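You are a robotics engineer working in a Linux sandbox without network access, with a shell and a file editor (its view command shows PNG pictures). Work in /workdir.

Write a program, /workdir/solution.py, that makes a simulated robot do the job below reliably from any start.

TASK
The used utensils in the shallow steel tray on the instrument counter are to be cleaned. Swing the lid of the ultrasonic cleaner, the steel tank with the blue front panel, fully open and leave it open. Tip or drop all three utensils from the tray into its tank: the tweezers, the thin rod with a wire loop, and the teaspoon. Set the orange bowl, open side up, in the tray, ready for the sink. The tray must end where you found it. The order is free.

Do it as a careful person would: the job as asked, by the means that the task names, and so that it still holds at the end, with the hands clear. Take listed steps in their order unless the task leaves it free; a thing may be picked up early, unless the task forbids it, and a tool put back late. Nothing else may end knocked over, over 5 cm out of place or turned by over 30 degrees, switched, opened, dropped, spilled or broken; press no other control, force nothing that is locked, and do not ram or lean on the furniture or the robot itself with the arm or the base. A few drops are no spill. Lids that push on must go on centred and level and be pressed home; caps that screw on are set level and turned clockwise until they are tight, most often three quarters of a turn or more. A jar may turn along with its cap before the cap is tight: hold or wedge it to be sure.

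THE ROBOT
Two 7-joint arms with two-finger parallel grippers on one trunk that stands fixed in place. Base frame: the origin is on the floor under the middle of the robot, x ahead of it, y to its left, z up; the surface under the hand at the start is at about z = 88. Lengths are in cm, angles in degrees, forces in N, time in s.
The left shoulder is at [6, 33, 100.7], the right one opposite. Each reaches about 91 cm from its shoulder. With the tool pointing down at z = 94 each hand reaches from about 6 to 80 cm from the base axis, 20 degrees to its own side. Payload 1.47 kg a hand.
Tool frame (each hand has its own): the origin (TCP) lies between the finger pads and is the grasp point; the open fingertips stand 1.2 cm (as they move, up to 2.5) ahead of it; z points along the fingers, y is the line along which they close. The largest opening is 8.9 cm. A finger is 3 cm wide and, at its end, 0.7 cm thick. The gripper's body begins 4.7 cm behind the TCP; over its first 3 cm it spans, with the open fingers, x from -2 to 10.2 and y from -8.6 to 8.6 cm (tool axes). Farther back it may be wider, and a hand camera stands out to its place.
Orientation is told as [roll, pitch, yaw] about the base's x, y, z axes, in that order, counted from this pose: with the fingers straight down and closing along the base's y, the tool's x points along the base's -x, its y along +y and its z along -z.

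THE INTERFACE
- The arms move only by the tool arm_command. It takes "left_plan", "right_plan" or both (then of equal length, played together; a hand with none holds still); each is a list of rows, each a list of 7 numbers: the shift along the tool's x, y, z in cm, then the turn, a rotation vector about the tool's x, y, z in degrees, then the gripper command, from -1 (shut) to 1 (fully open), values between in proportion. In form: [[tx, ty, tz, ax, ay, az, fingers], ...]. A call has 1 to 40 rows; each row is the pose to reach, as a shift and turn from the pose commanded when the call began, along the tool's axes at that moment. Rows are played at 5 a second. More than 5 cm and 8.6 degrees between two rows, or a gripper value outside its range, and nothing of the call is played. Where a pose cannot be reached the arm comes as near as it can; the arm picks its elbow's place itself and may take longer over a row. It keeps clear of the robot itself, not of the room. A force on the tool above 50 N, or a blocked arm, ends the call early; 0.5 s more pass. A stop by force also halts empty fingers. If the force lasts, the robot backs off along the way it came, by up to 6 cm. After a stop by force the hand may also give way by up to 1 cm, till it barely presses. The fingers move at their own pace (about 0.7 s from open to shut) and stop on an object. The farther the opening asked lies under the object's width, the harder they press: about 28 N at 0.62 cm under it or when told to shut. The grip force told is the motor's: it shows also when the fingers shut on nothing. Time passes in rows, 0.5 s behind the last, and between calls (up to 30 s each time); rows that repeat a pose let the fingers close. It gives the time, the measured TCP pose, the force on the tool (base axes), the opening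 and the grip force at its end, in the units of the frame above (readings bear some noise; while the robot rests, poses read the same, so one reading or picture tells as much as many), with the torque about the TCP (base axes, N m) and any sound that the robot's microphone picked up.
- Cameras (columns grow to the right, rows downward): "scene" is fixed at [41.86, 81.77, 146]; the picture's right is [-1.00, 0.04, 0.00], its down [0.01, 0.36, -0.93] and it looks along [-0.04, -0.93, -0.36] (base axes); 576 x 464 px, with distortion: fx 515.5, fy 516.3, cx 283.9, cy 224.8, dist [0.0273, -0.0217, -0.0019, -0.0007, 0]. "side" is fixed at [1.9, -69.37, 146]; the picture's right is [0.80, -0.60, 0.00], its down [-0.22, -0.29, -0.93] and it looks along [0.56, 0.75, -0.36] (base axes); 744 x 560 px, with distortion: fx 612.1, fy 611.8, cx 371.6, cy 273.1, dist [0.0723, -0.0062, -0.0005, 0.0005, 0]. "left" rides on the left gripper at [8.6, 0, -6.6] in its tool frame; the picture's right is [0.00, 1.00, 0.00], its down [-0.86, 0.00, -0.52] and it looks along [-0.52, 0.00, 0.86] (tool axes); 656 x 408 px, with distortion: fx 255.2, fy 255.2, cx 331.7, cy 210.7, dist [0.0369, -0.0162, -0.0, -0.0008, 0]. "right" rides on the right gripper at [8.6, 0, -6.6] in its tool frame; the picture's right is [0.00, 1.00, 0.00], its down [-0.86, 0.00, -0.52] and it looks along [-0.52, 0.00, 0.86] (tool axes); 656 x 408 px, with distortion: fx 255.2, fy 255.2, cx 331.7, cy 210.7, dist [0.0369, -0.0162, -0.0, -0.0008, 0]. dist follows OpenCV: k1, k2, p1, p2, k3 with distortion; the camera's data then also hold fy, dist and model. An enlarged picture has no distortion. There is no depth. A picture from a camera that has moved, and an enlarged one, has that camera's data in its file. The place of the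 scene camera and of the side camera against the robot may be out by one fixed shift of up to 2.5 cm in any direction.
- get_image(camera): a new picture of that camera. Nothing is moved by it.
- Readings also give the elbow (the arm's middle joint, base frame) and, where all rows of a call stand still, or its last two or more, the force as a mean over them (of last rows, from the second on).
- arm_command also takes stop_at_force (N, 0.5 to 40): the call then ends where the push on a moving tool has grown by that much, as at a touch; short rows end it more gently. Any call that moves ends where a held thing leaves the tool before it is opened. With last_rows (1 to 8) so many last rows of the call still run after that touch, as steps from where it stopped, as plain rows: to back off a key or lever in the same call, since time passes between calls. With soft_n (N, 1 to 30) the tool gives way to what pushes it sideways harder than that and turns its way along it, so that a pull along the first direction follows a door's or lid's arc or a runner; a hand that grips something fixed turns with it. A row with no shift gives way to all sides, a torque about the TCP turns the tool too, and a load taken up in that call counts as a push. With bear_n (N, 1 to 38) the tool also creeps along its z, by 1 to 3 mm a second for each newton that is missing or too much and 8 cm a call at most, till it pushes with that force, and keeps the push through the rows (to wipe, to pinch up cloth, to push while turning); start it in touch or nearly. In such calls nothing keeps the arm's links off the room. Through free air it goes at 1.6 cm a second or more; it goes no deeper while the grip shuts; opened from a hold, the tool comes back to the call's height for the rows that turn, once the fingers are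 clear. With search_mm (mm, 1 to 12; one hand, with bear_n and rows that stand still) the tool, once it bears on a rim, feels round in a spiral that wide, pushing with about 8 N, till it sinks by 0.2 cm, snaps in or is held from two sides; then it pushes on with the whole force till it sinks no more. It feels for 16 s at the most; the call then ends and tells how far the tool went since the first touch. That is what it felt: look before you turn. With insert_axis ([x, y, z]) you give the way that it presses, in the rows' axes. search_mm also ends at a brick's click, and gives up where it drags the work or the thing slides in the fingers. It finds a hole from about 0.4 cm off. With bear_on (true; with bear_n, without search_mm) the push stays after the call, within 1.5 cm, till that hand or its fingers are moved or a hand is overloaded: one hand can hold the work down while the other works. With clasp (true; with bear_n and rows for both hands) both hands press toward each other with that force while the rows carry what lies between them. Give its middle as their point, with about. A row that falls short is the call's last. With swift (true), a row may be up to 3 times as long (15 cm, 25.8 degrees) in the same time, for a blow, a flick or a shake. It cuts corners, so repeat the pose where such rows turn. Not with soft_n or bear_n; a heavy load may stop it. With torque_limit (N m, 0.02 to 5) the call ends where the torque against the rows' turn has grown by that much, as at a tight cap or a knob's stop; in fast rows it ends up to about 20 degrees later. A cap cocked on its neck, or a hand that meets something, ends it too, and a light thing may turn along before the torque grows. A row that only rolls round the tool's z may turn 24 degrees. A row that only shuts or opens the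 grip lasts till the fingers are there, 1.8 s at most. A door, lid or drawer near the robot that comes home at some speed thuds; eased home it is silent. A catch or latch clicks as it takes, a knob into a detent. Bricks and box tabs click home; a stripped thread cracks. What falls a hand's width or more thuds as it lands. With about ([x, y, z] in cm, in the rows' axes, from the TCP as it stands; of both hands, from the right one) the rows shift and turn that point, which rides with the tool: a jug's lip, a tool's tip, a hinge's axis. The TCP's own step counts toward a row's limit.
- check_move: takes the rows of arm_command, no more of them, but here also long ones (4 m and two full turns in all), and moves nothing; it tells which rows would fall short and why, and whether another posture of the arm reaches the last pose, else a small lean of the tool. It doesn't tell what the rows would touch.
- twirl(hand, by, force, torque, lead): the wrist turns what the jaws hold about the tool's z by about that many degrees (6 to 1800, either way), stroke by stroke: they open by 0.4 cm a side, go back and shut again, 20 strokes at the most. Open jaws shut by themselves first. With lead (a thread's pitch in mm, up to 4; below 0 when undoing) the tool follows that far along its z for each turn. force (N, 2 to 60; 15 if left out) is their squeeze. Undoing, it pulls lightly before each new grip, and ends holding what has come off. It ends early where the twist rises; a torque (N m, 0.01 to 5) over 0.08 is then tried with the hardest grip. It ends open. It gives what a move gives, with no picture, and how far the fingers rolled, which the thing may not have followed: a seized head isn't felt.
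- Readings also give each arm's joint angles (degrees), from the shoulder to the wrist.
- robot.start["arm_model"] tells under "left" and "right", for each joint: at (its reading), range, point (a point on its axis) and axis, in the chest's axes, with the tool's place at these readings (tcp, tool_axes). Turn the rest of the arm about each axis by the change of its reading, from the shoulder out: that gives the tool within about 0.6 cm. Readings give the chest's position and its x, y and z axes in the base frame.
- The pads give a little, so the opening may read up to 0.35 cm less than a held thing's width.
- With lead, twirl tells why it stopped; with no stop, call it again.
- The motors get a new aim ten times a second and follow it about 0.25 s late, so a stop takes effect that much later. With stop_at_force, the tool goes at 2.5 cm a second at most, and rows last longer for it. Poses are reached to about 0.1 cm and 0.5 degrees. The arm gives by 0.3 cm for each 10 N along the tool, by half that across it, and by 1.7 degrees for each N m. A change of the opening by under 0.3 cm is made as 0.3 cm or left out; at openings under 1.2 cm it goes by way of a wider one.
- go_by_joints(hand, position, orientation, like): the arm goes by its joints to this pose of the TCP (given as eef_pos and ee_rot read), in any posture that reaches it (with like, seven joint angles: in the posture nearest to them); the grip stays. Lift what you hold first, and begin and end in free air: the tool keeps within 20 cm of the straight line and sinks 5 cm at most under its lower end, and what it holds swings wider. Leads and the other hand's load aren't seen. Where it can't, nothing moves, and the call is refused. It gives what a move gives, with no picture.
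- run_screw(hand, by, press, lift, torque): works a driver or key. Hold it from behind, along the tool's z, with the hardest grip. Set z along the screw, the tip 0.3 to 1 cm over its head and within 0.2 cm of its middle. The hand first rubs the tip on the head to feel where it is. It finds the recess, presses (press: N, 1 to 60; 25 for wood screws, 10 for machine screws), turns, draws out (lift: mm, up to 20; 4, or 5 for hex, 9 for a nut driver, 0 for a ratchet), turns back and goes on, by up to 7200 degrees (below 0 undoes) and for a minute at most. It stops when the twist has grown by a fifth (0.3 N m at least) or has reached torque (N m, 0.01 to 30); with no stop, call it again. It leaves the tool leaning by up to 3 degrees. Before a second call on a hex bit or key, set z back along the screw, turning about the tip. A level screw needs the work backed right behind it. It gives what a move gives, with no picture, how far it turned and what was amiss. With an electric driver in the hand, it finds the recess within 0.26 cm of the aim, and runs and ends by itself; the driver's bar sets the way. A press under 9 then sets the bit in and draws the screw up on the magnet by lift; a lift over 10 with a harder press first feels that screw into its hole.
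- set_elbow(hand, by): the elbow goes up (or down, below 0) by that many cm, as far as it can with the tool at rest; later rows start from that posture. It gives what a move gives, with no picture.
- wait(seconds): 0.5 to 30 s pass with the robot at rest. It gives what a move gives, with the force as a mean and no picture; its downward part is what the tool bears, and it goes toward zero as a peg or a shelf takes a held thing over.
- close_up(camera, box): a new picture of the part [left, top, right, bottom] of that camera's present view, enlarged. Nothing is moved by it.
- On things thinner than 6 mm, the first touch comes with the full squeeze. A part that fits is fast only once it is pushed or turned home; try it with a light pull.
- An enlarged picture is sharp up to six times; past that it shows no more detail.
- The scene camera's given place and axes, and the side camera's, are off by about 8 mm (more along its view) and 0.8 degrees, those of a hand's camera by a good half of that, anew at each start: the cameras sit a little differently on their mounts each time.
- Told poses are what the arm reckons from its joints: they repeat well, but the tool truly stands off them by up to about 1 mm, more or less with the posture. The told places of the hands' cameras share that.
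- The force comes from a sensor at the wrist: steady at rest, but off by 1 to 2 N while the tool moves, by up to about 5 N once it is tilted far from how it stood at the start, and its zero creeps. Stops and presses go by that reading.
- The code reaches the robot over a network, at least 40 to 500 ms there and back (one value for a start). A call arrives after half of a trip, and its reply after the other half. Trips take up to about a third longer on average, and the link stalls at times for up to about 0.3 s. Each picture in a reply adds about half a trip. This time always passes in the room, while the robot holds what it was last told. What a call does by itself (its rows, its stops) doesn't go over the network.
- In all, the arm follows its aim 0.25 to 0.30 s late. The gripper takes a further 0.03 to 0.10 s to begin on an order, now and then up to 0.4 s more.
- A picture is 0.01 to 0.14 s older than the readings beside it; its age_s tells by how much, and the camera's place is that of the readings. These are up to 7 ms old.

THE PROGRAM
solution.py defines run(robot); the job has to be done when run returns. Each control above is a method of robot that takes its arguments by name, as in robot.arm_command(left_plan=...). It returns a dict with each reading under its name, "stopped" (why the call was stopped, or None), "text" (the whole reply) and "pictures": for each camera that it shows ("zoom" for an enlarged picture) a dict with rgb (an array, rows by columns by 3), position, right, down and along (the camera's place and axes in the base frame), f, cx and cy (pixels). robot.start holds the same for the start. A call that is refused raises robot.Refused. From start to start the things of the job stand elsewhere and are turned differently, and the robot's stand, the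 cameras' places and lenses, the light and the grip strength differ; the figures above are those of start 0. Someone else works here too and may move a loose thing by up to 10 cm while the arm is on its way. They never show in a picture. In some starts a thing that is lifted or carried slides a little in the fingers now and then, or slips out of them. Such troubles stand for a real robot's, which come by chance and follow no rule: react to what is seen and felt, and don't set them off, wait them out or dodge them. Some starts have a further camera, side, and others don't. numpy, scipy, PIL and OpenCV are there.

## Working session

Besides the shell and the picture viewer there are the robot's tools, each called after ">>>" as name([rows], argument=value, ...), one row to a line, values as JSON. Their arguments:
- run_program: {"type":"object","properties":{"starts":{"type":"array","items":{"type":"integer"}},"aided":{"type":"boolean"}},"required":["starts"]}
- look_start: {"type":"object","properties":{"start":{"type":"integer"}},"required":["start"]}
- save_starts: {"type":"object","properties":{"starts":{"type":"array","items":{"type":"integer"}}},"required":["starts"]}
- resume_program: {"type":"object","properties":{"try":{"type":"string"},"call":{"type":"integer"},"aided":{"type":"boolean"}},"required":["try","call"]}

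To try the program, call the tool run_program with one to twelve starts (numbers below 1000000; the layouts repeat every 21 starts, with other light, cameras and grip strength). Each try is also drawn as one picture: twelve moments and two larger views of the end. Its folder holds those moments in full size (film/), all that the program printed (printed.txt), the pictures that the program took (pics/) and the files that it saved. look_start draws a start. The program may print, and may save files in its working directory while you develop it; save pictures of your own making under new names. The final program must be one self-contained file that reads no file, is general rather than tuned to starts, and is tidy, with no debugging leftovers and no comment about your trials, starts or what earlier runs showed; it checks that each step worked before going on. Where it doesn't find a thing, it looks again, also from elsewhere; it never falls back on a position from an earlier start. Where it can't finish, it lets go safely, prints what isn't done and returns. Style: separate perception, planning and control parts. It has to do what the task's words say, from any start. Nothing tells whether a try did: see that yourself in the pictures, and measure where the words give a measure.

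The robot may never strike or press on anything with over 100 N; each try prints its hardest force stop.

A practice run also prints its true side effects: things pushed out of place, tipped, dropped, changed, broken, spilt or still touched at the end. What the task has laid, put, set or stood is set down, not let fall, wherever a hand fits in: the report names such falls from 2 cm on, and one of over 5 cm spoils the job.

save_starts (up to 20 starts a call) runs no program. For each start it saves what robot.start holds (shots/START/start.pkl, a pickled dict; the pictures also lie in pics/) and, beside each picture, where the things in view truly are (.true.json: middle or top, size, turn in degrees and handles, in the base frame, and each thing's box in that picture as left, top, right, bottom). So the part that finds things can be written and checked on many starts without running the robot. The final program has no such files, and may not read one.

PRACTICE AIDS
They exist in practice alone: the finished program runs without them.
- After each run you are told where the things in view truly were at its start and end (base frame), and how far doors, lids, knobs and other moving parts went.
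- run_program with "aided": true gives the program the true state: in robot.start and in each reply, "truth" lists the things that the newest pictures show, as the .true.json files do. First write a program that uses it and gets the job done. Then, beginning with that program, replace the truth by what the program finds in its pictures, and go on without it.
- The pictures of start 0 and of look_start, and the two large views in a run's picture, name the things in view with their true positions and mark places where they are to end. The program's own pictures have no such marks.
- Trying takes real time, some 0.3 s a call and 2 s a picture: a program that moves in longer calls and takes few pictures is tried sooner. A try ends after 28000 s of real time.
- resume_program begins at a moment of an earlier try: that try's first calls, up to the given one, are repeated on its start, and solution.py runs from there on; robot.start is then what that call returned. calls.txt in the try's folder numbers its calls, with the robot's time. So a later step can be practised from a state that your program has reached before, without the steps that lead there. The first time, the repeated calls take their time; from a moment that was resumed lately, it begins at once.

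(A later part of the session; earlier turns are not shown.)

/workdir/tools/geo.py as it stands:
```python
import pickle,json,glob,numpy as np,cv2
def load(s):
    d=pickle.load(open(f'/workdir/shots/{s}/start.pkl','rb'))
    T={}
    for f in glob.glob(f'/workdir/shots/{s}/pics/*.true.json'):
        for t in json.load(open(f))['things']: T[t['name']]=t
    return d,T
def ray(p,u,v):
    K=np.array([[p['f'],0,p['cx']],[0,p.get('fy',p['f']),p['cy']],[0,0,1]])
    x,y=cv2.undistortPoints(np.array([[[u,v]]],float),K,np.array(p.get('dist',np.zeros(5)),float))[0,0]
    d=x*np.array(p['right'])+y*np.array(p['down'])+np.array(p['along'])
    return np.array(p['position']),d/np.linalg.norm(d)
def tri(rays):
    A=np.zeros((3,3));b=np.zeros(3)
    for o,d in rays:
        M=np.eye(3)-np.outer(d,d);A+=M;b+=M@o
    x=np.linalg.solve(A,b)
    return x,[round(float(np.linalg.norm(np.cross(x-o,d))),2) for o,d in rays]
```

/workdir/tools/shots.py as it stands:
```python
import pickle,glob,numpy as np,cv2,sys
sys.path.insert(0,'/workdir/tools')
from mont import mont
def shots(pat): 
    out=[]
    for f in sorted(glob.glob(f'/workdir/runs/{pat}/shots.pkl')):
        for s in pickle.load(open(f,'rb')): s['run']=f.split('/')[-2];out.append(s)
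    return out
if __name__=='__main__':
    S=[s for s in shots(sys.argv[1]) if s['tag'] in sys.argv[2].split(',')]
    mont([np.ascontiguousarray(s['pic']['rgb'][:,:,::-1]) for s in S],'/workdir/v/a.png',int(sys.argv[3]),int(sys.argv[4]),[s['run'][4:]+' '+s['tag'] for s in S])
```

```bash
cd /workdir && cat src/34_utensils.py src/36_bowl.py src/dev_tail.py tools/lib.py
```

```text
# ---- The utensils --------------------------------------------------------------------

def mirrored(line):
    return np.array(line, float) * [1, -1, 1]


def both_sides(line, weight):
    return Pattern.outline(line, weight / 2, 0.15) + Pattern.outline(mirrored(line), weight / 2, 0.15)


def stripes(line, weight):
    points = Pattern.outline(line, spacing=0.15).points
    return Pattern.painted([points, mirrored(points)], weight)


def utensil_patterns():
    blade = [(-4.8, 0.1, 0.4), (-1.0, 0.38, 0.4), (4.8, 0.42, 0.4)]
    tweezers = (stripes(blade, 0.75) + stripes([(-4.8, 0.8, 0.4), (4.8, 1.15, 0.4)], -0.5)
                + stripes([(5.2, 0.3, 0.4), (6.2, 0.3, 0.4)], -0.1) + stripes([(-5.2, 0, 0.4), (-6.2, 0, 0.4)], -0.1)
                + both_sides(np.add(blade, [0, 0.12, 0]), 0.4))
    rod = (stripes([(-2.9, 0.12, 0.35), (2.9, 0.12, 0.35)], 0.55) + stripes([(-5.0, 0.7, 0.3), (5.0, 0.7, 0.3)], -0.5)
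           + both_sides([(-3.0, 0.3, 0.3), (3.0, 0.3, 0.3)], 0.15))
    for end in (-1, 1):
        rod += (both_sides([(3.1 * end, 0.12, 0.3), (5.2 * end, 0.12, 0.3)], 0.08)
                + stripes([(3.3 * end, 0.35, 0.3), (5.0 * end, 0.35, 0.3)], -0.08)
                + Pattern.outline(ring(0.4, 0.3, 12) + [5.6 * end, 0, 0], 0.1, 0.15))
    handle = [(-6.9, 0.38, 0.15), (-4.5, 0.4, 0.3), (-2.5, 0.34, 0.65), (-0.6, 0.26, 1.05), (1.6, 0.22, 1.3)]
    scoop = ring(1.0, 0) * [2.45, 1.42, 0] + [4.55, 0, 1.05]
    teaspoon = (both_sides(handle, 0.4) + Pattern.outline(scoop, 0.7, 0.15)
                + stripes(np.multiply(handle, [1, 0, 1]), -0.4))
    return {"tweezers": tweezers, "rod": rod, "teaspoon": teaspoon}


UTENSIL_PATTERNS = utensil_patterns()
UTENSIL_LEVEL = {"tweezers": 0.4, "rod": 0.3, "teaspoon": 0.9}
UTENSIL_SCORE = {"tweezers": 0.0, "rod": 0.0, "teaspoon": 0.0}


def utensil_candidates(kind, views, middle, reach, z, yaws, allowed=None):
    """Likely poses of a utensil that lies on the level z, with their scores."""
    pattern = UTENSIL_PATTERNS[kind]
    tops = [TopView(view, middle, reach, z + UTENSIL_LEVEL[kind], 0.1, brass_paint) for view in views]
    found = (pattern.refine(tops, pose) for pose in pattern.search(tops, z, yaws, allowed, count=6))
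    return sorted(((score, Utensil(kind, pose)) for pose, score in found if score > UTENSIL_SCORE[kind]),
                  key=lambda pair: -pair[0])


def find_utensils(kinds, views, middle, reach, level, allowed):
    """At most one utensil of each kind, no two in the same place. level(point) is what they lie on."""
    candidates = []
    for kind in kinds:
        yaws = range(0, 180 if kind == "rod" else 360, 4)
        candidates += utensil_candidates(kind, views, middle, reach, level(middle), yaws, lambda pose: allowed(pose.p))
    found = []
    for _, utensil in sorted(candidates, key=lambda pair: -pair[0]):
        if all(utensil.kind != known.kind and not utensil.coincides(known) for known in found):
            found.append(Utensil(utensil.kind, utensil.pose.at_height(level(utensil.pose.p))))
    return found


def follow_utensil(view, utensil):
    """A better estimate of a utensil by a near picture; None if it is no longer there."""
    pose = utensil.pose
    found = utensil_candidates(utensil.kind, [view], pose.p, 9, pose.p[2], pose.yaw + np.arange(-6, 7, 2),
                               lambda near: norm(near.p - pose.p) < 0.8)
    return found[0][1] if found else None


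# ---- The bowl ------------------------------------------------------------------------

COMPASS = ring(1.0, 0, 48)[:-1, :2]
BOWL_POINTS = np.vstack([ring(radius, height, 48) for radius, height in Bowl.PROFILE])
BOWL_MISFIT = 0.3            # the most that its outline may be off, on average


def orange_patches(view):
    """Outlines (pixels) of the plump, strongly orange patches in a picture, without their reflections."""
    red, green, blue = np.moveaxis(cv2.GaussianBlur(view.rgb, (0, 0), 0.8) / view.tint, 2, 0)
    strength = (red - blue) / (red + 8) * (green > 0.3 * red) * (green < 0.92 * red)
    labels, count = ndimage.label(ndimage.binary_opening(strength > 0.42, np.ones((5, 5))))
    outlines = []
    for patch in (labels == label for label in range(1, count + 1)):
        if patch.sum() > 300:
            patch = ndimage.binary_fill_holes(patch & (strength > 0.68 * np.median(strength[patch])))
            depth = ndimage.distance_transform_edt(np.pad(patch, 1))[1:-1, 1:-1]
            radius = 0.3 * depth.max()
            plump = patch & (ndimage.distance_transform_edt(depth <= radius) <= radius + 1)
            contours = cv2.findContours(plump.astype(np.uint8), cv2.RETR_EXTERNAL, cv2.CHAIN_APPROX_NONE)[0]
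            outlines += [contour[:, 0].astype(float) for contour in contours if cv2.contourArea(contour) > 300]
    return outlines


class Silhouette:
    """How far an orange patch reaches in each direction of the picture in which it isn't cut off."""

    def __init__(self, view, patch):
        extremes = patch[(patch @ COMPASS.T).argmax(axis=0)]
        seen = sample(view.free, extremes + 4 * COMPASS) > 0.99
        self.view, self.ways = view, COMPASS[seen]
        self.extents = np.sum(extremes * COMPASS, axis=1)[seen] + 0.5
        self.place = view.on_level(patch.mean(axis=0), COUNTER_Z + Bowl.HEIGHT)

    def misfit(self, pose):
        """By how much (cm) the outline of a bowl at that pose is off."""
        scale = norm(pose.p - self.view.camera.p) / self.view.lens[0, 0]
        return scale * ((self.view.project(pose.out(BOWL_POINTS)) @ self.ways.T).max(axis=0) - self.extents)


def fit_bowl(silhouettes, start, tilting=False):
    """The pose near start that fits best, and its misfit. Unless tilting, only x and y change."""
    def posed(step):
        step = np.pad(step, (0, 5 - len(step)))
        return Pose(start.p + step[:3], turn([*step[3:], 0], 10.0) @ start.R)

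    fit = optimize.least_squares(lambda step: np.concatenate([s.misfit(posed(step)) for s in silhouettes]),
                                 np.zeros(5 if tilting else 2), loss="soft_l1", f_scale=0.1)
    return posed(fit.x), float(np.mean(np.abs(fit.fun)))


def bowl_silhouette(view, like):
    """The patch that looks most like a bowl with that height and tilt: misfit, pose and silhouette."""
    fits = [(np.inf, None, None)]
    for silhouette in (Silhouette(view, patch) for patch in orange_patches(view)):
        if len(silhouette.ways) > len(COMPASS) / 2 and np.all(np.abs(silhouette.place[:2] - WORK_MIDDLE) < WORK_REACH):
            pose, misfit = fit_bowl([silhouette], Pose([*silhouette.place[:2], like.p[2]], like.R))
            fits.append((misfit, pose, silhouette))
    return min(fits, key=lambda fit: fit[0])


def follow_bowl(view, bowl):
    """The bowl's place by one picture, given its height and tilt."""
    misfit, pose, _ = bowl_silhouette(view, bowl.pose)
    return Bowl(pose) if misfit < BOWL_MISFIT else None


def find_bowl(views, tray):
    """The bowl by pictures from two or more places. It counts as tilted only if it clearly is."""
    fits = sorted((bowl_silhouette(view, Pose([0, 0, COUNTER_Z])) for view in views), key=lambda fit: fit[0])
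    fits = [fit for fit in fits if fit[0] < min(1.0, 2 * fits[0][0] + 0.15) and norm(fit[1].p - fits[0][1].p) < 4]
    if not fits:
        return None
    start, silhouettes = fits[0][1], [fit[2] for fit in fits]
    pose, misfit = fit_bowl(silhouettes, start.at_height(tray.level(start.p)))
    if len(fits) > 1:
        tilted, tilted_misfit = fit_bowl(silhouettes, pose, tilting=True)
        find_bowl.debug = (misfit, tilted_misfit, Bowl(tilted).tilt)
        if Bowl(tilted).tilt > 8 and tilted_misfit < 0.6 * misfit:
            pose, misfit = tilted, tilted_misfit
    return Bowl(pose) if misfit < BOWL_MISFIT else None


# ---- Taking pictures -----------------------------------------------------------------

class Eyes:
    """The two hand cameras."""

    def __init__(self, robot, arms):
        self.robot, self.arms = robot, arms
        self.mounts = {hand: Pose([0, 0, 0]) for hand in HANDS}

    def view(self, hand, picture):
        return View(picture, self.arms.pose(hand), self.arms.gap(hand), self.mounts[hand])

    def look(self, hand):
        return self.view(hand, self.robot.get_image(camera=hand)["pictures"][hand])

    def look_closely(self, hand, points):
        """An enlarged picture of the part of the view that holds the points."""
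        start = self.robot.start["pictures"][hand]
        local = (self.arms.pose(hand) * CAMERA_IN_TOOL * self.mounts[hand]).into(points)
        pixels = start["f"] * local[:, :2] / np.maximum(local[:, 2:], 1.0) + [start["cx"], start["cy"]]
        size = np.array(start["rgb"].shape[1::-1])
        low = np.clip(pixels.min(axis=0) - 10, 0, size - 60)
        high = np.clip(pixels.max(axis=0) + 10, low + 60, size)
        reply = self.robot.close_up(camera=hand, box=[int(value) for value in (*low, *high)])
        return self.view(hand, reply["pictures"]["zoom"])

    def calibrate(self, hand, views):
        """Learns the camera's mount from views with wide open fingers, and corrects those views."""
        self.mounts[hand] = find_mount(views)
        for view in views:
            view.camera = view.told * self.mounts[hand]


import pickle as _pk
_logf=open('log.txt','w');_shots=[];_T={}
def log(*a):
    print(*[np.round(x,2) if isinstance(x,np.ndarray) else x for x in a],file=_logf,flush=True)
class _Spy:
    def __init__(s,r): s._r=r;s.start=r.start;s.Refused=r.Refused;s.n=0;s.T={}; s._t(r.start)
    def _t(s,l):
        for t in l.get('truth',[]):
            _T[t['name']]=t
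            if not any(k in t['name'] for k in('used','teaspoon','bowl','jug','lid')) and t['name']!='ultrasonic cleaner': continue
            v=(t['centre'],t.get('yaw'),t.get('tilt'),t.get('now'))
            o=s.T.get(t['name'])
            if o is None or np.abs(np.subtract(o[0],v[0])).max()>0.15 or np.abs(np.subtract([x or 0 for x in o[1:]],[x or 0 for x in v[1:]])).max()>1.5:
                s.T[t['name']]=v;log('      truth',t['name'],*v)
    def __getattr__(s,k):
        f=getattr(s._r,k)
        def g(**kw):
            l=f(**kw);s.n+=1
            if k in('arm_command','go_by_joints','set_elbow','wait'):
                for h in HANDS:
                    if h+'_plan' in kw or kw.get('hand')==h or k=='wait':
                        log(f'  #{s.n}',l['t'],h[0],len(kw.get(h+'_plan',[])),l[h+'_eef_pos'],[round(a) for a in l[h+'_ee_rot']],'F',l[h+'_ft_force'],*(['T',l[h+'_wrist_torque']] if k=='wait' else []),'g',l[h+'_finger_gap'],'q',[round(q) for q in l[h+'_joint angles']],(l['stopped'] or '')[:75],*[(a[:40],str(l[a])[:60]) for a in l if not a.startswith(('left_','right_','chest','left j','right j','stopped')) and a not in('t','text','pictures','truth','stopped','arm_model')])
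            else: log(f'  #{s.n}',k,*kw.values())
            s._t(l)
            return l
        return g
_view=Eyes.view
def _v(s,hand,picture):
    import inspect
    v=_view(s,hand,picture);tag='/'.join(f.function for f in inspect.stack()[1:5] if f.function not in('look','look_closely','views_of','persist','do','run','<module>'))
    _shots.append(dict(tag=tag,hand=hand,pic=picture,p=v.tool.p,R=v.tool.R,gap=v.gap,truth=dict(_T),n=s.robot.n));return v
Eyes.view=_v
def _show(x):
    if isinstance(x,list): return [_show(y) for y in x]
    if hasattr(x,'pose') and isinstance(x.pose,Pose): return (getattr(x,'kind',type(x).__name__),x.pose.p.round(2).tolist(),round(x.pose.yaw,1),*([round(x.tilt)] if hasattr(x,'tilt') else []))
    return x
def _wrap(name):
    f=globals()[name]
    def g(*a,**k):
        r=f(*a,**k);log('SEE',name,_show(r),np.round(getattr(g,'debug',()),2) if name!='find_cleaner' else np.round(getattr(g,'debug',())[:2],2));return r
    globals()[name]=g
NAMES={'tweezers':'used tweezers','rod':'used extractor','teaspoon':'teaspoon'}
if TRUE_SPOON:
    _cand=utensil_candidates
    def utensil_candidates(kind,views,middle,reach,z,yaws,allowed=None):
        c=_T[NAMES[kind]];p=Pose.upright(*c['centre'][:2],z,c['yaw'])
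        return [(1.0,Utensil(kind,p))] if c['centre'][2]<93 and allowed(p) else []
for _n in('find_cleaner','find_knob','find_tray','find_bowl','follow_bowl','find_utensils','follow_utensil','find_tank'): _wrap(_n)
_print=print
def print(*a,**k):
    _print(*a,**k)
    if 'file' not in k: log('SAY',*a)
_run=run
def run(robot):
    try: _run(_Spy(robot))
    finally: _pk.dump(_shots,open('shots.pkl','wb'))
import sys,glob,time,pickle,os
sys.path.insert(0,'/workdir/tools')
for _f in sorted(glob.glob('/workdir/src/[0-4]*.py')): exec(compile(open(_f).read(),_f,'exec'),globals())
from geo import load
from mont import mont
from shots import shots
def tool_of(d,h): return Pose(d[h+'_eef_pos'],Rotation.from_euler('xyz',d[h+'_ee_rot'],degrees=True).as_matrix()@TOOL_DOWN)
np.set_printoptions(precision=2,suppress=True,linewidth=200)
def t_cleaner(T): c=T['ultrasonic cleaner'];return Cleaner(Pose.upright(*c['centre'][:2],88,c['yaw']+90))
def t_pose(T,n): c=T[n];return Pose.upright(*c['centre'][:2],c['foot_top_z'][0],c['yaw'])
NAMES={'tweezers':'used tweezers','rod':'used extractor','teaspoon':'teaspoon'}
def runs(pat):
    R={}
    for s in shots(pat): R.setdefault(s['run'],[]).append(s)
    for r,S in R.items():
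        M={h:find_mount([View(s['pic'],Pose(s['p'],s['R']),s['gap']) for s in S if s['hand']==h and s['tag'].split('/')[0] in('start','survey','__init__','<dictcomp>') and s['gap']>8.7][:2]) for h in HANDS}
        for s in S: s['view']=View(s['pic'],Pose(s['p'],s['R']),s['gap'],M[s['hand']])
        yield r,S
```

```bash
cd /workdir && cat mk.sh && cat src/00_head.py src/10_geometry.py src/20_models.py src/50_control.py
```

```text
cd /workdir; cat src/[0-6]*.py > solution.py
[ "$1" = final ] || { echo "TRUE_SPOON=${1:-0}" >> solution.py; cat src/dev_tail.py >> solution.py; }
"""Open the ultrasonic cleaner, drop the three utensils into it, set the bowl in the tray."""

from collections import Counter
from contextlib import suppress
from functools import cached_property, lru_cache
from itertools import islice, product

import cv2
import numpy as np
from scipy import ndimage, optimize
from scipy.spatial.transform import Rotation

# ======================================================================================
# Geometry
# ======================================================================================

UP = np.array([0.0, 0.0, 1.0])
TOOL_DOWN = np.diag([-1.0, 1.0, -1.0])


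def turn(axis, degrees):
    return Rotation.from_rotvec(np.radians(degrees) * np.asarray(axis, float)).as_matrix()


def direction(degrees):
    return np.array([np.cos(np.radians(degrees)), np.sin(np.radians(degrees)), 0.0])


def bearing(vector):
    return float(np.degrees(np.arctan2(vector[1], vector[0])))


def wrap(degrees, period=360.0):
    return (degrees + period / 2) % period - period / 2


def norm(vector):
    return float(np.linalg.norm(vector))


class Pose:
    """A rigid frame: origin p and axes R (as columns)."""

    def __init__(self, p, R=np.eye(3)):
        self.p = np.array(p, float)
        self.R = np.array(R, float)

    @classmethod
    def upright(cls, x, y, z, yaw):
        return cls([x, y, z], turn(UP, yaw))

    @property
    def yaw(self):
        return bearing(self.R[:, 0])

    def out(self, points):
        """Points of this frame in its parent frame."""
        return np.asarray(points, float) @ self.R.T + self.p

    def into(self, points):
        """Points of the parent frame in this frame."""
        return (np.asarray(points, float) - self.p) @ self.R

    def __mul__(self, other):
        return Pose(self.out(other.p), self.R @ other.R)

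    def inverse(self):
        return Pose(-self.p @ self.R, self.R.T)

    def shifted(self, vector):
        return Pose(self.p + vector, self.R)

    def raised(self, height):
        return self.shifted(UP * height)

    def at_height(self, z):
        return self.raised(z - self.p[2])

    def backed(self, distance):
        return self.shifted(-distance * self.R[:, 2])

    def angle_to(self, other):
        return float(np.degrees(Rotation.from_matrix(self.R.T @ other.R).magnitude()))


class Solid:
    """A union of boxes (x0, x1, y0, y1, z0, z1) that share one frame."""

    def __init__(self, boxes, pose=Pose([0, 0, 0])):
        self.boxes = np.array(boxes, float).reshape(-1, 3, 2)
        self.pose = pose

    def distance(self, points):
        """Least signed distance of the points from the solid."""
        local = self.pose.into(points)[:, None, :]
        outside = np.maximum(self.boxes[:, :, 0] - local, local - self.boxes[:, :, 1])
        return float(np.min(np.linalg.norm(np.maximum(outside, 0), axis=2)
                            + np.minimum(outside.max(axis=2), 0)))

    def edge_points(self, spacing):
        """Points along the edges of all boxes."""
        points = []
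        for box in self.boxes:
            for axis in range(3):
                spans = list(box)
                spans[axis] = np.linspace(*box[axis], int(np.ptp(box[axis]) / spacing) + 2)
                points.append(np.stack(np.meshgrid(*spans), axis=-1).reshape(-1, 3))
        return self.pose.out(np.unique(np.vstack(points), axis=0))


def tool_axes(yaw, tilt=0.0, heading=0.0):
    """Tool axes: fingers down, turned by yaw, then tilted to point toward the heading."""
    return turn(direction(heading - 90), tilt) @ turn(UP, yaw) @ TOOL_DOWN


def split_axes(R):
    """Inverse of tool_axes: the yaw, and the tilt as a rotation vector in degrees."""
    tilt = np.degrees(np.arccos(np.clip(-R[2, 2], -1, 1)))
    axis = direction(bearing(R[:, 2]) - 90)
    return bearing((turn(axis, -tilt) @ R @ TOOL_DOWN)[:, 0]), axis * tilt


# ======================================================================================
# Shapes of the robot and of the things (cm)
# ======================================================================================

COUNTER_Z = 88.0
HEADROOM_Z = 151.0           # wall cabinets hang over the rear of the counter ...
CABINET_X = 47.0             # ... from about here on
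HANDS = ("left", "right")
SHOULDER = {"left": np.array([6.0, 33.0, 100.7]), "right": np.array([6.0, -33.0, 100.7])}
ARM_SPAN = 64.8              # shoulder to wrist centre, stretched
WRIST_BACK, WRIST_ASIDE = 24.7, 7.6
MAX_GAP = 8.88
PAD_HALF_WIDTH = 1.55
CAMERA_IN_TOOL = Pose([8.6, 0, -6.6], [[0, -0.856, -0.517], [1, 0, 0], [0, -0.517, 0.856]])


def other(hand):
    return "left" if hand == "right" else "right"


def fingertip(gap):
    """How far the fingertips stand ahead of the TCP."""
    return float(np.interp(gap, [0, 1.5, 3, 5, 7, MAX_GAP], [2.42, 2.46, 2.43, 2.22, 1.8, 1.2]))


def finger_boxes(gap):
    tip, inner = fingertip(gap), gap / 2
    one = [(-PAD_HALF_WIDTH, PAD_HALF_WIDTH, inner, inner + 0.72, tip - 4.0, tip),
           (-0.8, 0.8, inner, inner + 1.4, tip - 4.0, tip - 0.87)]
    return one + [(x0, x1, -y1, -y0, z0, z1) for x0, x1, y0, y1, z0, z1 in one]


def palm_boxes(gap):
    """The hand behind the fingers: linkage, housing, connector, camera and wrist."""
    knuckle = float(np.interp(gap, [0, 1.5, 3, 5, MAX_GAP], [5.2, 6.0, 6.6, 7.4, 8.7]))
    joint = gap / 2 + 1.9
    return [(-1.5, 1.5, -joint, joint, -4.7, fingertip(gap) - 4.0),
            (-0.8, 0.8, -joint - 1.8, joint + 1.8, -4.7, -2.9),
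            (-0.8, 0.8, -knuckle, knuckle, -8.0, -3.9),
            (-2.9, 2.9, -5.1, 5.1, -9.0, -4.7),
            (-3.9, 3.9, -5.1, 5.1, -16.0, -9.0),
            (-6.1, -3.5, -1.8, 1.8, -12.2, -7.8),
            (7.0, 11.0, -1.5, 1.5, -10.0, -6.0),
            (3.0, 8.0, -0.6, 0.6, -12.8, -8.0),
            (-4.0, 4.0, -5.6, 5.6, -20.0, -16.0),
            (-4.5, 4.5, -4.5, 4.5, -30.0, -20.0)]


@lru_cache(maxsize=None)
def finger_points(gap):
    return Solid(finger_boxes(gap)).edge_points(0.5)


@lru_cache(maxsize=None)
def palm_points(gap):
    return Solid(palm_boxes(gap)).edge_points(2.5)


def hand_points(gap):
    return np.vstack([Solid(finger_boxes(gap)).edge_points(2.0), palm_points(gap)])


def hand_solid(pose, gap):
    return Solid(finger_boxes(gap) + palm_boxes(gap), pose)


class Cleaner:
    """Frame on the counter under its middle; x points from the front panel to the hinge."""

    HALF_DEPTH, HALF_WIDTH, HEIGHT = 8.3, 13.3, 18.0
    HINGE = (8.5, 0.0, 18.6)
    OPEN_ANGLE = 100.0
    LID = (-16.5, -0.5, -13.0, 13.0, -0.4, 0.2)      # in the lid's frame, which sits on the hinge
    KNOB = np.array([-13.5, 0.0, 2.1])
    KNOB_RADIUS = 1.4
    WALL = 1.3
    TANK_FLOOR = 9.5

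    def __init__(self, pose, lid_angle=0.0):
        self.pose = pose
        self.lid_angle = lid_angle

    def lid_frame(self, angle):
        return self.pose * Pose(self.HINGE, turn([0, 1, 0], angle))

    def lid(self, angle=None):
        (x, _, z), r = self.KNOB, self.KNOB_RADIUS
        return Solid([self.LID, (x - r, x + r, -r, r, 0.2, z + 0.4)],
                     self.lid_frame(self.lid_angle if angle is None else angle))

    def holds(self, point):
        x, y, _ = np.abs(self.pose.into(point))
        return x < self.HALF_DEPTH - self.WALL and y < self.HALF_WIDTH - self.WALL

    def body(self):
        d, w, h, t = self.HALF_DEPTH, self.HALF_WIDTH, self.HEIGHT, self.WALL
        dial, button = (-d - 2.2, -d, 6.6, 9.4, 3.6, 6.4), (-d - 0.6, -d, -10.1, -7.9, 3.9, 6.1)
        return Solid([(-d, d, -w, w, 0, self.TANK_FLOOR), dial, button,
                      (-d, t - d, -w, w, 0, h), (d - t, d, -w, w, 0, h),
                      (-d, d, -w, t - w, 0, h), (-d, d, w - t, w, 0, h)], self.pose)


class Tray:
    """Frame on the counter under its middle; x runs along its length."""

    HALF_LENGTH, HALF_WIDTH, HEIGHT, FLOOR, WALL = 10.0, 6.5, 2.5, 0.4, 0.3

    def __init__(self, pose):
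        self.pose = pose

    def walls(self):
        l, w, h, t = self.HALF_LENGTH, self.HALF_WIDTH, self.HEIGHT, self.WALL
        return Solid([(-l, l, -w, t - w, 0, h), (-l, l, w - t, w, 0, h),
                      (-l, t - l, -w, w, 0, h), (l - t, l, -w, w, 0, h)], self.pose)

    def holds(self, point, margin=0.0):
        x, y, _ = np.abs(self.pose.into(point))
        return x < self.HALF_LENGTH - margin and y < self.HALF_WIDTH - margin

    def is_near(self, other):
        return norm(self.pose.p - other.pose.p) < 2.0 and abs(wrap(self.pose.yaw - other.pose.yaw, 180)) < 8

    def level(self, point):
        """The height of what a thing at that place rests on: the tray's floor or the counter."""
        return COUNTER_Z + self.FLOOR * self.holds(point)


class Bowl:
    """Frame under the middle of its foot."""

    RADIUS, HEIGHT = 5.72, 5.3
    PROFILE = [(RADIUS, 5.22), (5.4, 3.8), (4.8, 2.0), (4.0, 0.7), (2.9, 0.0)]      # radius, height

    def __init__(self, pose):
        self.pose = pose
        self.tilt = float(np.degrees(np.arccos(min(pose.R[2, 2], 1.0))))

    def solid(self):
        r, h = self.RADIUS, self.HEIGHT
        return Solid([(-r * a, r * a, -r * b, r * b, 0, h)
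                      for a, b in ((1, 0.4), (0.9, 0.7), (0.7, 0.9), (0.4, 1))], self.pose)


class Utensil:
    """Frame under its middle; x runs along it. Parts are (from, to, width, top, height to pinch at)."""

    PARTS = {"tweezers": [(-4.8, -2.0, 0.7, 0.8, 0.65), (-2.0, 4.8, 1.0, 0.8, 0.65)],
             "rod": [(-6.0, -3.0, 0.5, 0.4, 0.3), (-3.0, 3.0, 0.6, 0.6, 0.3), (3.0, 6.0, 0.5, 0.4, 0.3)],
             "teaspoon": [(-7.0, -4.5, 0.8, 0.4, 0.2), (-4.5, -3.0, 0.75, 0.65, 0.45), (-3.0, -1.5, 0.65, 1.0, 0.7),
                          (-1.5, 0.0, 0.6, 1.3, 1.0), (0.0, 2.0, 0.5, 1.4, 1.2), (2.0, 7.0, 2.9, 1.4, 0.9)]}
    HOLDS = {"tweezers": (0.0, -1.0, 1.0, -2.0, 2.0, -3.0, 3.0),
             "rod": (0.0, -1.0, 1.0, -1.8, 1.8, -2.5, 2.5),
             "teaspoon": (0.1, -0.5, -1.3, -2.8)}

    def __init__(self, kind, pose):
        self.kind = kind
        self.pose = pose

    def solid(self):
        return Solid([(a, b, -w / 2, w / 2, 0, top) for a, b, w, top, _ in self.PARTS[self.kind]], self.pose)

    def contact(self, along):
        """Width and height of the place that the pads meet when they shut there."""
        return max((w, height) for a, b, w, _, height in self.PARTS[self.kind]
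                   if a < along + PAD_HALF_WIDTH and b > along - PAD_HALF_WIDTH)

    def coincides(self, other):
        along, aside, _ = np.abs(self.pose.into(other.pose.p))
        return along < 5 and aside < 0.6 and abs(wrap(self.pose.yaw - other.pose.yaw, 180)) < 12
# ======================================================================================
# Control
# ======================================================================================

class Trouble(Exception):
    """A step did not work out; the job looks again and tries anew."""


class Dropped(Trouble):
    """A held thing has left the fingers."""


class Arms:
    """Moves the hands through poses given in the base frame, and keeps the newest readings."""

    MAX_ROWS = 40

    def __init__(self, robot):
        self.robot = robot
        self.readings = dict(robot.start)
        self.asked_gap = {hand: self.gap(hand) for hand in HANDS}

    def pose(self, hand):
        R = Rotation.from_euler("xyz", self.readings[hand + "_ee_rot"], degrees=True).as_matrix()
        return Pose(self.readings[hand + "_eef_pos"], R @ TOOL_DOWN)

    def gap(self, hand):
        return self.readings[hand + "_finger_gap"]

    def wrist_is_wound_up(self, hand):
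        joints = self.readings[hand + "_joint angles"]
        return abs(joints[4]) > 100 or joints[5] < 0

    def _rows(self, hand, poses):
        start = self.pose(hand).inverse()
        fingers = float(np.clip(2 * self.asked_gap[hand] / MAX_GAP - 1, -1, 1))
        steps = [start * pose for pose in poses]
        return [[*step.p.tolist(), *Rotation.from_matrix(step.R).as_rotvec(degrees=True).tolist(), fingers]
                for step in steps]

    def _call(self, control, **arguments):
        try:
            self.readings = control(**arguments)
        except self.robot.Refused as refusal:
            raise Trouble(f"a move was refused: {refusal}") from refusal
        stopped = self.readings["stopped"]
        if stopped and "left the tool" in stopped:
            raise Dropped("the held thing slipped out of the fingers")
        return stopped

    def _check_arrival(self, hand, goal):
        pose = self.pose(hand)
        if norm(pose.p - goal.p) > 1.0 or pose.angle_to(goal) > 4.0:
            raise Trouble(f"the {hand} hand fell short of a pose")

    def _play(self, hand, poses, **options):
        """Plays one pose a row; returns why it was stopped, or None."""
        for first in range(0, len(poses), self.MAX_ROWS):
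            part = poses[first:first + self.MAX_ROWS]
            stopped = self._call(self.robot.arm_command, **{hand + "_plan": self._rows(hand, part)}, **options)
            if stopped:
                return stopped
            self._check_arrival(hand, part[-1])
        return None

    def swing(self, hand, goal, joints):
        """Goes by the joints, so as to end in a known posture."""
        angles = Rotation.from_matrix(goal.R @ TOOL_DOWN).as_euler("xyz", degrees=True)
        self._call(self.robot.go_by_joints, hand=hand, position=goal.p.tolist(),
                   orientation=angles.tolist(), like=joints)
        self._check_arrival(hand, goal)

    def move(self, hand, route, step=3.5):
        stopped = self._play(hand, densify(hand, self.pose(hand), route, step, 8.0))
        if stopped:
            raise Trouble(f"a move was stopped: {stopped}")

    def feel(self, hand, route, force, step=0.5):
        """Follows the route gently; tells whether a touch ended it."""
        return self._play(hand, densify(hand, self.pose(hand), route, step, 6.0), stop_at_force=force) is not None

    def grip(self, hand, gap):
        """Sets the opening with the hand at rest; returns the opening reached."""
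        self.asked_gap[hand] = gap
        self._play(hand, [self.pose(hand)] * 2)
        return self.gap(hand)

    def load(self, hand):
        """The downward force on the hand at rest."""
        self._call(self.robot.wait, seconds=0.5)
        return -self.readings[hand + "_ft_force"][2]

    def holding(self, hand):
        return self.asked_gap[hand] == 0 and self.gap(hand) > 0.15
```

```bash
cd /workdir && cat src/40_planning.py
```

```text
# ======================================================================================
# Planning
# ======================================================================================

def azimuth(hand, point):
    return bearing(point - SHOULDER[hand])


def wrist_roll(hand, pose):
    """The last joint's angle, roughly: 0 with the camera facing away from the shoulder."""
    return wrap(split_axes(pose.R)[0] - azimuth(hand, pose.backed(WRIST_BACK).p) - 180)


def reach_margin(hand, pose):
    """By how much the arm could stretch farther; negative where it can't take the pose."""
    if abs(wrist_roll(hand, pose)) > 158:
        return -1.0
    flange = pose.backed(WRIST_BACK).p - SHOULDER[hand]
    along = flange @ pose.R[:, 2]
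    aside = norm(flange - along * pose.R[:, 2])
    return ARM_SPAN - float(np.hypot(along, aside - WRIST_ASIDE))


def interpolate(hand, start, goal, step, step_angle):
    """Poses from start (left out) to goal; the wrist rolls the way that its range allows."""
    yaws, tilts = [], []
    for pose in (start, goal):
        yaws.append(azimuth(hand, pose.backed(WRIST_BACK).p) + 180 + wrist_roll(hand, pose))
        tilts.append(split_axes(pose.R)[1])
    angle = np.hypot(yaws[1] - yaws[0], norm(tilts[1] - tilts[0]))
    count = int(np.ceil(max(norm(goal.p - start.p) / step, angle / step_angle, 1e-6)))
    return [Pose(start.p + s * (goal.p - start.p),
                 turn(tilts[0] + s * (tilts[1] - tilts[0]), 1.0)
                 @ tool_axes(yaws[0] + s * (yaws[1] - yaws[0])))
            for s in np.arange(1, count + 1) / count]


def densify(hand, start, waypoints, step=3.0, step_angle=15.0):
    poses = []
    for goal in waypoints:
        if norm(goal.p - start.p) > 1e-6 or goal.angle_to(start) > 1e-4:
            poses += interpolate(hand, start, goal, step, step_angle)
        start = goal
    return poses or [start]


def clearance(poses, points, solids):
    """Least distance from the solids of tool-frame points as they are taken through the poses."""
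    cloud = np.vstack([pose.out(points) for pose in poses])
    return min(solid.distance(cloud) for solid in solids)


CABINET = Solid([(CABINET_X, 200, -200, 200, HEADROOM_Z, 300)])
COUNTER = Solid([(0, 200, -200, 200, 0, COUNTER_Z)])


def ways_out(pose, level):
    """Short ways from a pose into freer air: up to a level, and back from under the cabinet."""
    ways = {}
    for z, x in product((0.0, level, 116.0, 126.0), (np.inf, 36.0, 30.0)):
        up = pose.at_height(max(z, pose.p[2]))
        back = up.shifted([min(0.0, x - up.p[0]), 0, 0])
        ways[tuple(back.p.round(1))] = [up, back]
    return list(ways.values())


def route_length(start, route):
    return sum(norm(b.p - a.p) + 0.2 * a.angle_to(b) for a, b in zip([start] + route, route))


def plan_route(hand, start, goal, points, solids):
    """The shortest of some routes to the goal that keeps the given tool-frame points clear of the solids."""
    routes = []
    for out, back in product(ways_out(start, goal.p[2]), ways_out(goal, start.p[2])):
        for turning in ([], [Pose(out[-1].p, goal.R)], [Pose(back[-1].p, start.R)]):
            routes.append(out + turning + back[::-1] + [goal])
    wanted = min(2.5, clearance([start, goal], points, solids) - 0.1)
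    best, best_room = None, -np.inf
    for route in sorted(routes, key=lambda route: route_length(start, route)):
        poses = densify(hand, start, route)
        room = clearance(poses, points, solids) + min(0.0, min(reach_margin(hand, pose) for pose in poses) - 1.0)
        if room >= wanted:
            return route
        if room > best_room:
            best, best_room = route, room
    return best if best_room > min(0.3, wanted - 0.5) else None


def rest_pose(hand):
    return Pose([36, 38 * np.sign(SHOULDER[hand][1]), 126], tool_axes(180, 45, 0))


# ---- The lid: one hand lifts it by the knob, the other pushes it on from below -------

HANDOVER_ANGLE = 40.0
KNOB_GAP = 5.5
KNOB_IN_TOOL = np.array([-0.4, 0.0, 1.3])
PUSH_RADIUS = 13.0


class KnobHold:
    def __init__(self, cleaner, hand, swerve, tilt):
        self.cleaner, self.hand, self.swerve, self.tilt = cleaner, hand, swerve, tilt
        shut = cleaner.lid_frame(0)
        knob = shut.out(Cleaner.KNOB)
        heading = azimuth(hand, knob) + swerve
        R = tool_axes(heading + 180, tilt, heading)
        self.on_lid = shut.inverse() * Pose(knob - R @ KNOB_IN_TOOL, R)

    def on(self, cleaner):
        return KnobHold(cleaner, self.hand, self.swerve, self.tilt)

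    def pose(self, angle):
        return self.cleaner.lid_frame(angle) * self.on_lid


class LidPush:
    def __init__(self, cleaner, hand, swerve, tilt, aside):
        self.cleaner, self.hand, self.swerve, self.tilt, self.aside = cleaner, hand, swerve, tilt, aside
        heading = azimuth(hand, cleaner.lid_frame(60).out([-PUSH_RADIUS, aside, 0])) + swerve
        self.R = tool_axes(heading + 180, tilt, heading)

    def on(self, cleaner):
        return LidPush(cleaner, self.hand, self.swerve, self.tilt, self.aside)

    def pose(self, angle, short=0.0):
        """The shut fingertips against the lid's underside, or that much short of it."""
        lid = self.cleaner.lid_frame(angle)
        pose = Pose(lid.out([-PUSH_RADIUS, self.aside, 0]), self.R).backed(fingertip(0))
        local = lid.into(pose.out(finger_points(0)))
        under = (local[:, 0] > Cleaner.LID[0]) & (np.abs(local[:, 1]) < Cleaner.LID[3])
        return pose.shifted((Cleaner.LID[4] - short - local[under, 2].max()) * lid.R[:, 2])

    def entry(self):
        inside = self.pose(HANDOVER_ANGLE, short=1.5)
        return [inside.backed(distance) for distance in (10.0, 5.0, 0.0)]

    def exit(self, pose):
        """Back from the lid, then tipping down without a turn aside, which would wind up the wrist."""
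        away, heading = pose.backed(10), bearing(self.R[:, 2])
        return [away, Pose(away.p, tool_axes(heading + 180, 45, heading))]


def angle_reached(move, pose):
    """The lid's angle at which a knob hold or a push comes nearest to the pose."""
    return min(np.arange(0, Cleaner.OPEN_ANGLE + 10, 0.5), key=lambda angle: norm(move.pose(angle).p - pose.p))


def plan_lid(cleaner):
    """Pairs of a knob hold and a push by the other hand, the most promising first."""
    fixed = [cleaner.body(), CABINET]
    holds, pushes = [], []
    for hand, swerve, tilt in product(HANDS, (0, -15, 15), (45, 55, 65)):
        hold = KnobHold(cleaner, hand, swerve, tilt)
        poses = [hold.pose(0), hold.pose(HANDOVER_ANGLE), hold.pose(HANDOVER_ANGLE).backed(4)]
        reach = min(reach_margin(hand, pose) for pose in poses)
        room = min(clearance(poses, palm_points(KNOB_GAP), fixed),
                   clearance(poses[:1], palm_points(KNOB_GAP), [cleaner.lid(0)]))
        if reach > 1.5 and room > 1.0:
            holds.append((0.3 * min(reach, 8) + min(room, 3) - 0.05 * abs(swerve) - 0.03 * tilt, hold))
    angles = np.arange(HANDOVER_ANGLE, Cleaner.OPEN_ANGLE + 1, 15)
    for hand, swerve, tilt, aside in product(HANDS, (0, -15, 15, -30, 30), (65, 75), (-9, -6, 6, 9)):
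        push = LidPush(cleaner, hand, swerve, tilt, aside)
        poses = [push.pose(angle) for angle in angles]
        reach = min(reach_margin(hand, pose) for pose in poses)
        room = min(clearance(poses + push.entry(), hand_points(0), fixed),
                   2 * clearance(push.entry(), hand_points(0), [cleaner.lid(HANDOVER_ANGLE)]),
                   *(clearance([pose], palm_points(0), [cleaner.lid(angle)])
                     for pose, angle in zip(poses, angles)))
        facing = push.R[:, 2] @ cleaner.lid_frame(HANDOVER_ANGLE).R[:, 2]
        if reach > 1.5 and room > 1.0:
            pushes.append((0.3 * min(reach, 8) + min(room, 3) - 0.05 * abs(swerve)
                           + 6 * min(facing, 0.15), push))
    pairs = []
    for (hold_score, hold), (push_score, push) in product(holds, pushes):
        if hold.hand != push.hand:
            pairs.append((hold_score + push_score, hold, push))
    pairs.sort(key=lambda pair: -pair[0])
    ranked = []
    for score, hold, push in pairs[:150]:
        holder = hand_solid(hold.pose(HANDOVER_ANGLE), KNOB_GAP)
        room = clearance(push.entry(), hand_points(0), [holder])
        if room > 1.5:
            ranked.append((score + min(room, 5), hold, push))
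    return [(hold, push) for _, hold, push in sorted(ranked, key=lambda pair: -pair[0])]


# ---- The utensils --------------------------------------------------------------------

class Pinch:
    """A pose with the fingertips on the floor to both sides of a utensil; the pads overlap it by the bite."""

    def __init__(self, utensil, pose, gap, bite, score):
        self.utensil, self.pose, self.gap, self.bite, self.score = utensil, pose, gap, bite, score

    def on(self, utensil):
        """The same pinch on a better estimate of the utensil."""
        pose = utensil.pose * self.utensil.pose.inverse() * self.pose
        return Pinch(utensil, pose, self.gap, self.bite, self.score)

    def lookout(self):
        """A pose above it from which the fingers don't hide the utensil."""
        return self.pose.backed(9).shifted(-2.8 * self.pose.R[:, 0])

    def jaws(self):
        """The space between the fingers."""
        tip = fingertip(self.gap)
        return Solid([(-PAD_HALF_WIDTH, PAD_HALF_WIDTH, -self.gap / 2, self.gap / 2, tip - 4, tip)], self.pose)


def possible_pinches(utensil, pitch):
    """Pinches at its holds, leaning across it by various angles and along it by the pitch."""
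    for along, flip, lean, play, offset in product(Utensil.HOLDS[utensil.kind], (0, 180), (0, -6, 6, -12, 12, -20, 20, -26, 26),
                                                   (1.6, 1.0, 0.65), (0, -0.15, 0.15)):
        width, height = utensil.contact(along)
        gap = round(max(1.25, width + play), 2)
        R = turn(utensil.pose.R[:, 1], pitch) @ tool_axes(utensil.pose.yaw + flip, lean, utensil.pose.yaw + 90)
        slant = np.sin(np.radians(lean))
        tips = (gap / 2 + 0.72) * abs(slant)
        place = [along, offset + (height - tips) * slant, tips + PAD_HALF_WIDTH * abs(np.sin(np.radians(pitch)))]
        bite = height - tips - width / 2 * abs(slant)
        score = -0.04 * abs(along) - 0.006 * abs(lean) - 0.02 * abs(pitch) - 0.1 * play + 3 * min(bite - 0.3, 0)
        if bite >= 0.1:
            yield Pinch(utensil, Pose(utensil.pose.out(place), R).backed(fingertip(gap)), gap, bite, score), (gap - width) / 2 - abs(offset)


def plan_pinch(hand, utensil, neighbours, low, tall, failed):
    """The pinch with most room that isn't like the failed ones. Fingers may graze the neighbours and
    the low solids but never straddle the latter; tall solids need a wider berth."""
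    def points_near(solids):
        points = np.vstack([[[0, 0, 0]]] + [solid.edge_points(0.4) for solid in solids])
        return points[np.argsort(np.linalg.norm(points - utensil.pose.p, axis=1))[:500]]

    walls, others = points_near(low), points_near([neighbour.solid() for neighbour in neighbours])
    best = None
    for pitch in (0, 20, -20):
        for pinch, play in possible_pinches(utensil, pitch):
            pose = pinch.pose
            pinch.score -= 0.002 * max(0.0, abs(wrist_roll(hand, pose)) - 60)
            if (best and pinch.score + min(play, 0.5) < best.score) or reach_margin(hand, pose) < 1.5:
                continue
            if pinch.jaws().distance(walls) < 0.35:
                continue
            beside = min(play, hand_solid(pose, pinch.gap).distance(np.vstack([walls, others])))
            berth = clearance([pose, pose.backed(4.5), pinch.lookout()], palm_points(pinch.gap), tall)
            pinch.score += (min(beside, 0.5) + 2 * min(beside, 0.1) - 0.2 + 0.5 * min(berth - 1.8, 0)
                            - 0.8 * (pinch.jaws().distance(others) < 0)
                            - 0.6 * sum(np.exp(-norm(pose.p - miss.p) - pose.angle_to(miss) / 20) for miss in failed))
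            if berth > 0.5 and (best is None or pinch.score > best.score):
                best = pinch
        if best and best.score > -0.5:
            break
    return best


def plan_drop(hand, cleaner, held_points):
    """A pose that holds the utensil low in the tank, lengthwise and clear of the walls."""
    solids = [cleaner.body(), cleaner.lid(), CABINET]
    middle = held_points.mean(axis=0)
    best, best_score = None, -np.inf
    for flip, tilt, forward, depth in product((90, -90), (0, 12, 24), (0, -1, -2), (3.5, 2.0)):
        target = cleaner.pose.out([forward, 0, Cleaner.HEIGHT - depth])
        R = tool_axes(cleaner.pose.yaw + flip, tilt, azimuth(hand, target))
        pose = Pose(target - R @ middle, R)
        poses = [pose, pose.raised(4), pose.raised(8)]
        reach = min(reach_margin(hand, p) for p in poses)
        room = min(clearance(poses, hand_points(3.0), solids), clearance(poses, held_points, solids) - 2)
        score = (min(room, 2.5) + 0.3 * min(reach, 6) + 0.3 * depth - 0.02 * tilt
                 - 0.01 * abs(wrist_roll(hand, pose)))
        if reach > 1.0 and room > 0.5 and score > best_score:
            best, best_score = pose, score
    return best


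def utensil_hand(cleaner):
    """The hand that reaches into the tank without passing over the open lid."""
    def ease(hand):
        way = cleaner.pose.p - SHOULDER[hand]
        return direction(bearing(way)) @ cleaner.pose.R[:, 0] - norm(way) / 40
    return max(HANDS, key=ease)


# ---- The tray ------------------------------------------------------------------------

def plan_slide(tray, home, low, tall):
    """A hand, and its poses astride one of the tray's walls where the tray is and where it belongs."""
    goal = Pose.upright(*home.pose.p, tray.pose.yaw + wrap(home.pose.yaw - tray.pose.yaw, 180))
    best, best_score = None, -np.inf
    for hand, side, flip in product(HANDS, (0, 90, 180, 270), (90, -90)):
        half = Tray.HALF_WIDTH if side % 180 else Tray.HALF_LENGTH
        on_tray = Pose((half - Tray.WALL / 2) * direction(side) + UP, tool_axes(side + flip)).backed(fingertip(0))
        poses = [tray.pose * on_tray, goal * on_tray]
        room = min(clearance(poses, hand_points(RIM_GAP), tall), 2 * clearance(poses[:1], hand_points(RIM_GAP), low))
        score = min(room, 5) - 0.02 * max(abs(wrist_roll(hand, pose)) for pose in poses)
        if room > 0.8 and min(reach_margin(hand, pose) for pose in poses) > 1.5 and score > best_score:
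            best, best_score = (hand, *poses), score
    return best


# ---- The bowl ------------------------------------------------------------------------

RIM_GAP = 3.6
RIM_BITE = 2.0               # how far the fingertips reach down past the rim
RIM_SLOPE = 12.0
CARRY_HEIGHT = 4.0           # of the bowl's foot over the counter


class RimHold:
    """The hand astride the bowl's wall, on the side of it that has the given bearing."""

    def __init__(self, hand, side, flip):
        self.hand = hand
        rim = (Bowl.RADIUS - 0.15) * direction(side) + Bowl.HEIGHT * UP
        self.on_bowl = Pose(rim, tool_axes(side + flip, RIM_SLOPE, side + 180)).backed(fingertip(0) - RIM_BITE)

    def pose(self, bowl_pose):
        return bowl_pose * self.on_bowl


def plan_bowl(bowl, tray, tall):
    """The hold with most room, both where the bowl stands and in the tray."""
    best, best_score = None, -np.inf
    for hand, side, flip in product(HANDS, range(0, 360, 15), (90, -90)):
        hold = RimHold(hand, side, flip)
        poses = [hold.pose(bowl.pose), hold.pose(Pose(tray.pose.p))]
        if min(reach_margin(hand, pose.raised(up)) for pose in poses for up in (0, 10)) < 1.5:
            continue
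        room = min(clearance(densify(hand, poses[0], poses[1:]) + poses[:1], hand_points(RIM_GAP), tall),
                   3 + clearance(poses[:1], finger_points(RIM_GAP), [tray.walls()]))
        score = (min(room, 6) - 0.02 * max(abs(wrist_roll(hand, pose)) for pose in poses)
                 - 0.05 * abs(bowl.pose.p[1] - SHOULDER[hand][1]) - 0.5 * direction(side)[0])
        if room > 0.8 and score > best_score:
            best, best_score = hold, score
    return best


def plan_carry(bowl, tray, tall):
    """Poses of the bowl on a low way from where it stands to over the tray's middle."""
    z = COUNTER_Z + max(CARRY_HEIGHT, bowl.pose.p[2] - COUNTER_Z + 2)
    start, goal = Pose(bowl.pose.p).at_height(z), Pose(tray.pose.p).at_height(COUNTER_Z + CARRY_HEIGHT)
    corner = np.array([goal.p[0], start.p[1], goal.p[2]])
    middle = (start.p + goal.p) / 2
    best, best_room = None, -np.inf
    for via in (middle, (middle + corner) / 2, corner):
        places = np.vstack([np.linspace(start.p, via, 8)[1:], np.linspace(via, goal.p, 8)])
        room = min(2.0, clearance([Pose(place) for place in places], BOWL_POINTS, tall))
        if room > best_room:
            best, best_room = [start, Pose(via), goal], room
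    return best


# ---- Places to look from -------------------------------------------------------------

SURVEY_JOINTS = [42, -50, 0, 127, -22, 63, 30]


def survey_pose(hand, aside=16.0, z=126.0):
    """Looking ahead and down over the whole counter."""
    side = np.sign(SHOULDER[hand][1])
    return Pose([36, aside * side, z], tool_axes(180 - 14 * side, 45, -14 * side))


def plan_views(hand, target, height, yaws, tall):
    """For each yaw that allows it, a pose with the fingers down and the target in plain sight."""
    poses = []
    for yaw in yaws:
        for z in (height, height + 5, height + 10):
            pose = Pose(target + z * UP + (6.2 - 0.38 * z) * direction(yaw), tool_axes(yaw))
            sight = np.linspace(pose.out(CAMERA_IN_TOOL.p), target + UP, 30)
            if (reach_margin(hand, pose) > 1.5 and clearance([pose], hand_points(MAX_GAP), tall) > 1.5
                    and min(solid.distance(sight) for solid in tall) > 0.3):
                poses.append(pose)
                break
    return poses


def easy_yaws(hand, target, base):
    """Yaws along and across the base yaw, those along it first, each pair by the wrist's ease."""
    def strain(yaw):
        return abs(wrist_roll(hand, Pose(target, tool_axes(yaw))))
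    return [yaw for offset in (0, 90, 45, 135) for yaw in sorted((base + offset, base + offset + 180), key=strain)]
```

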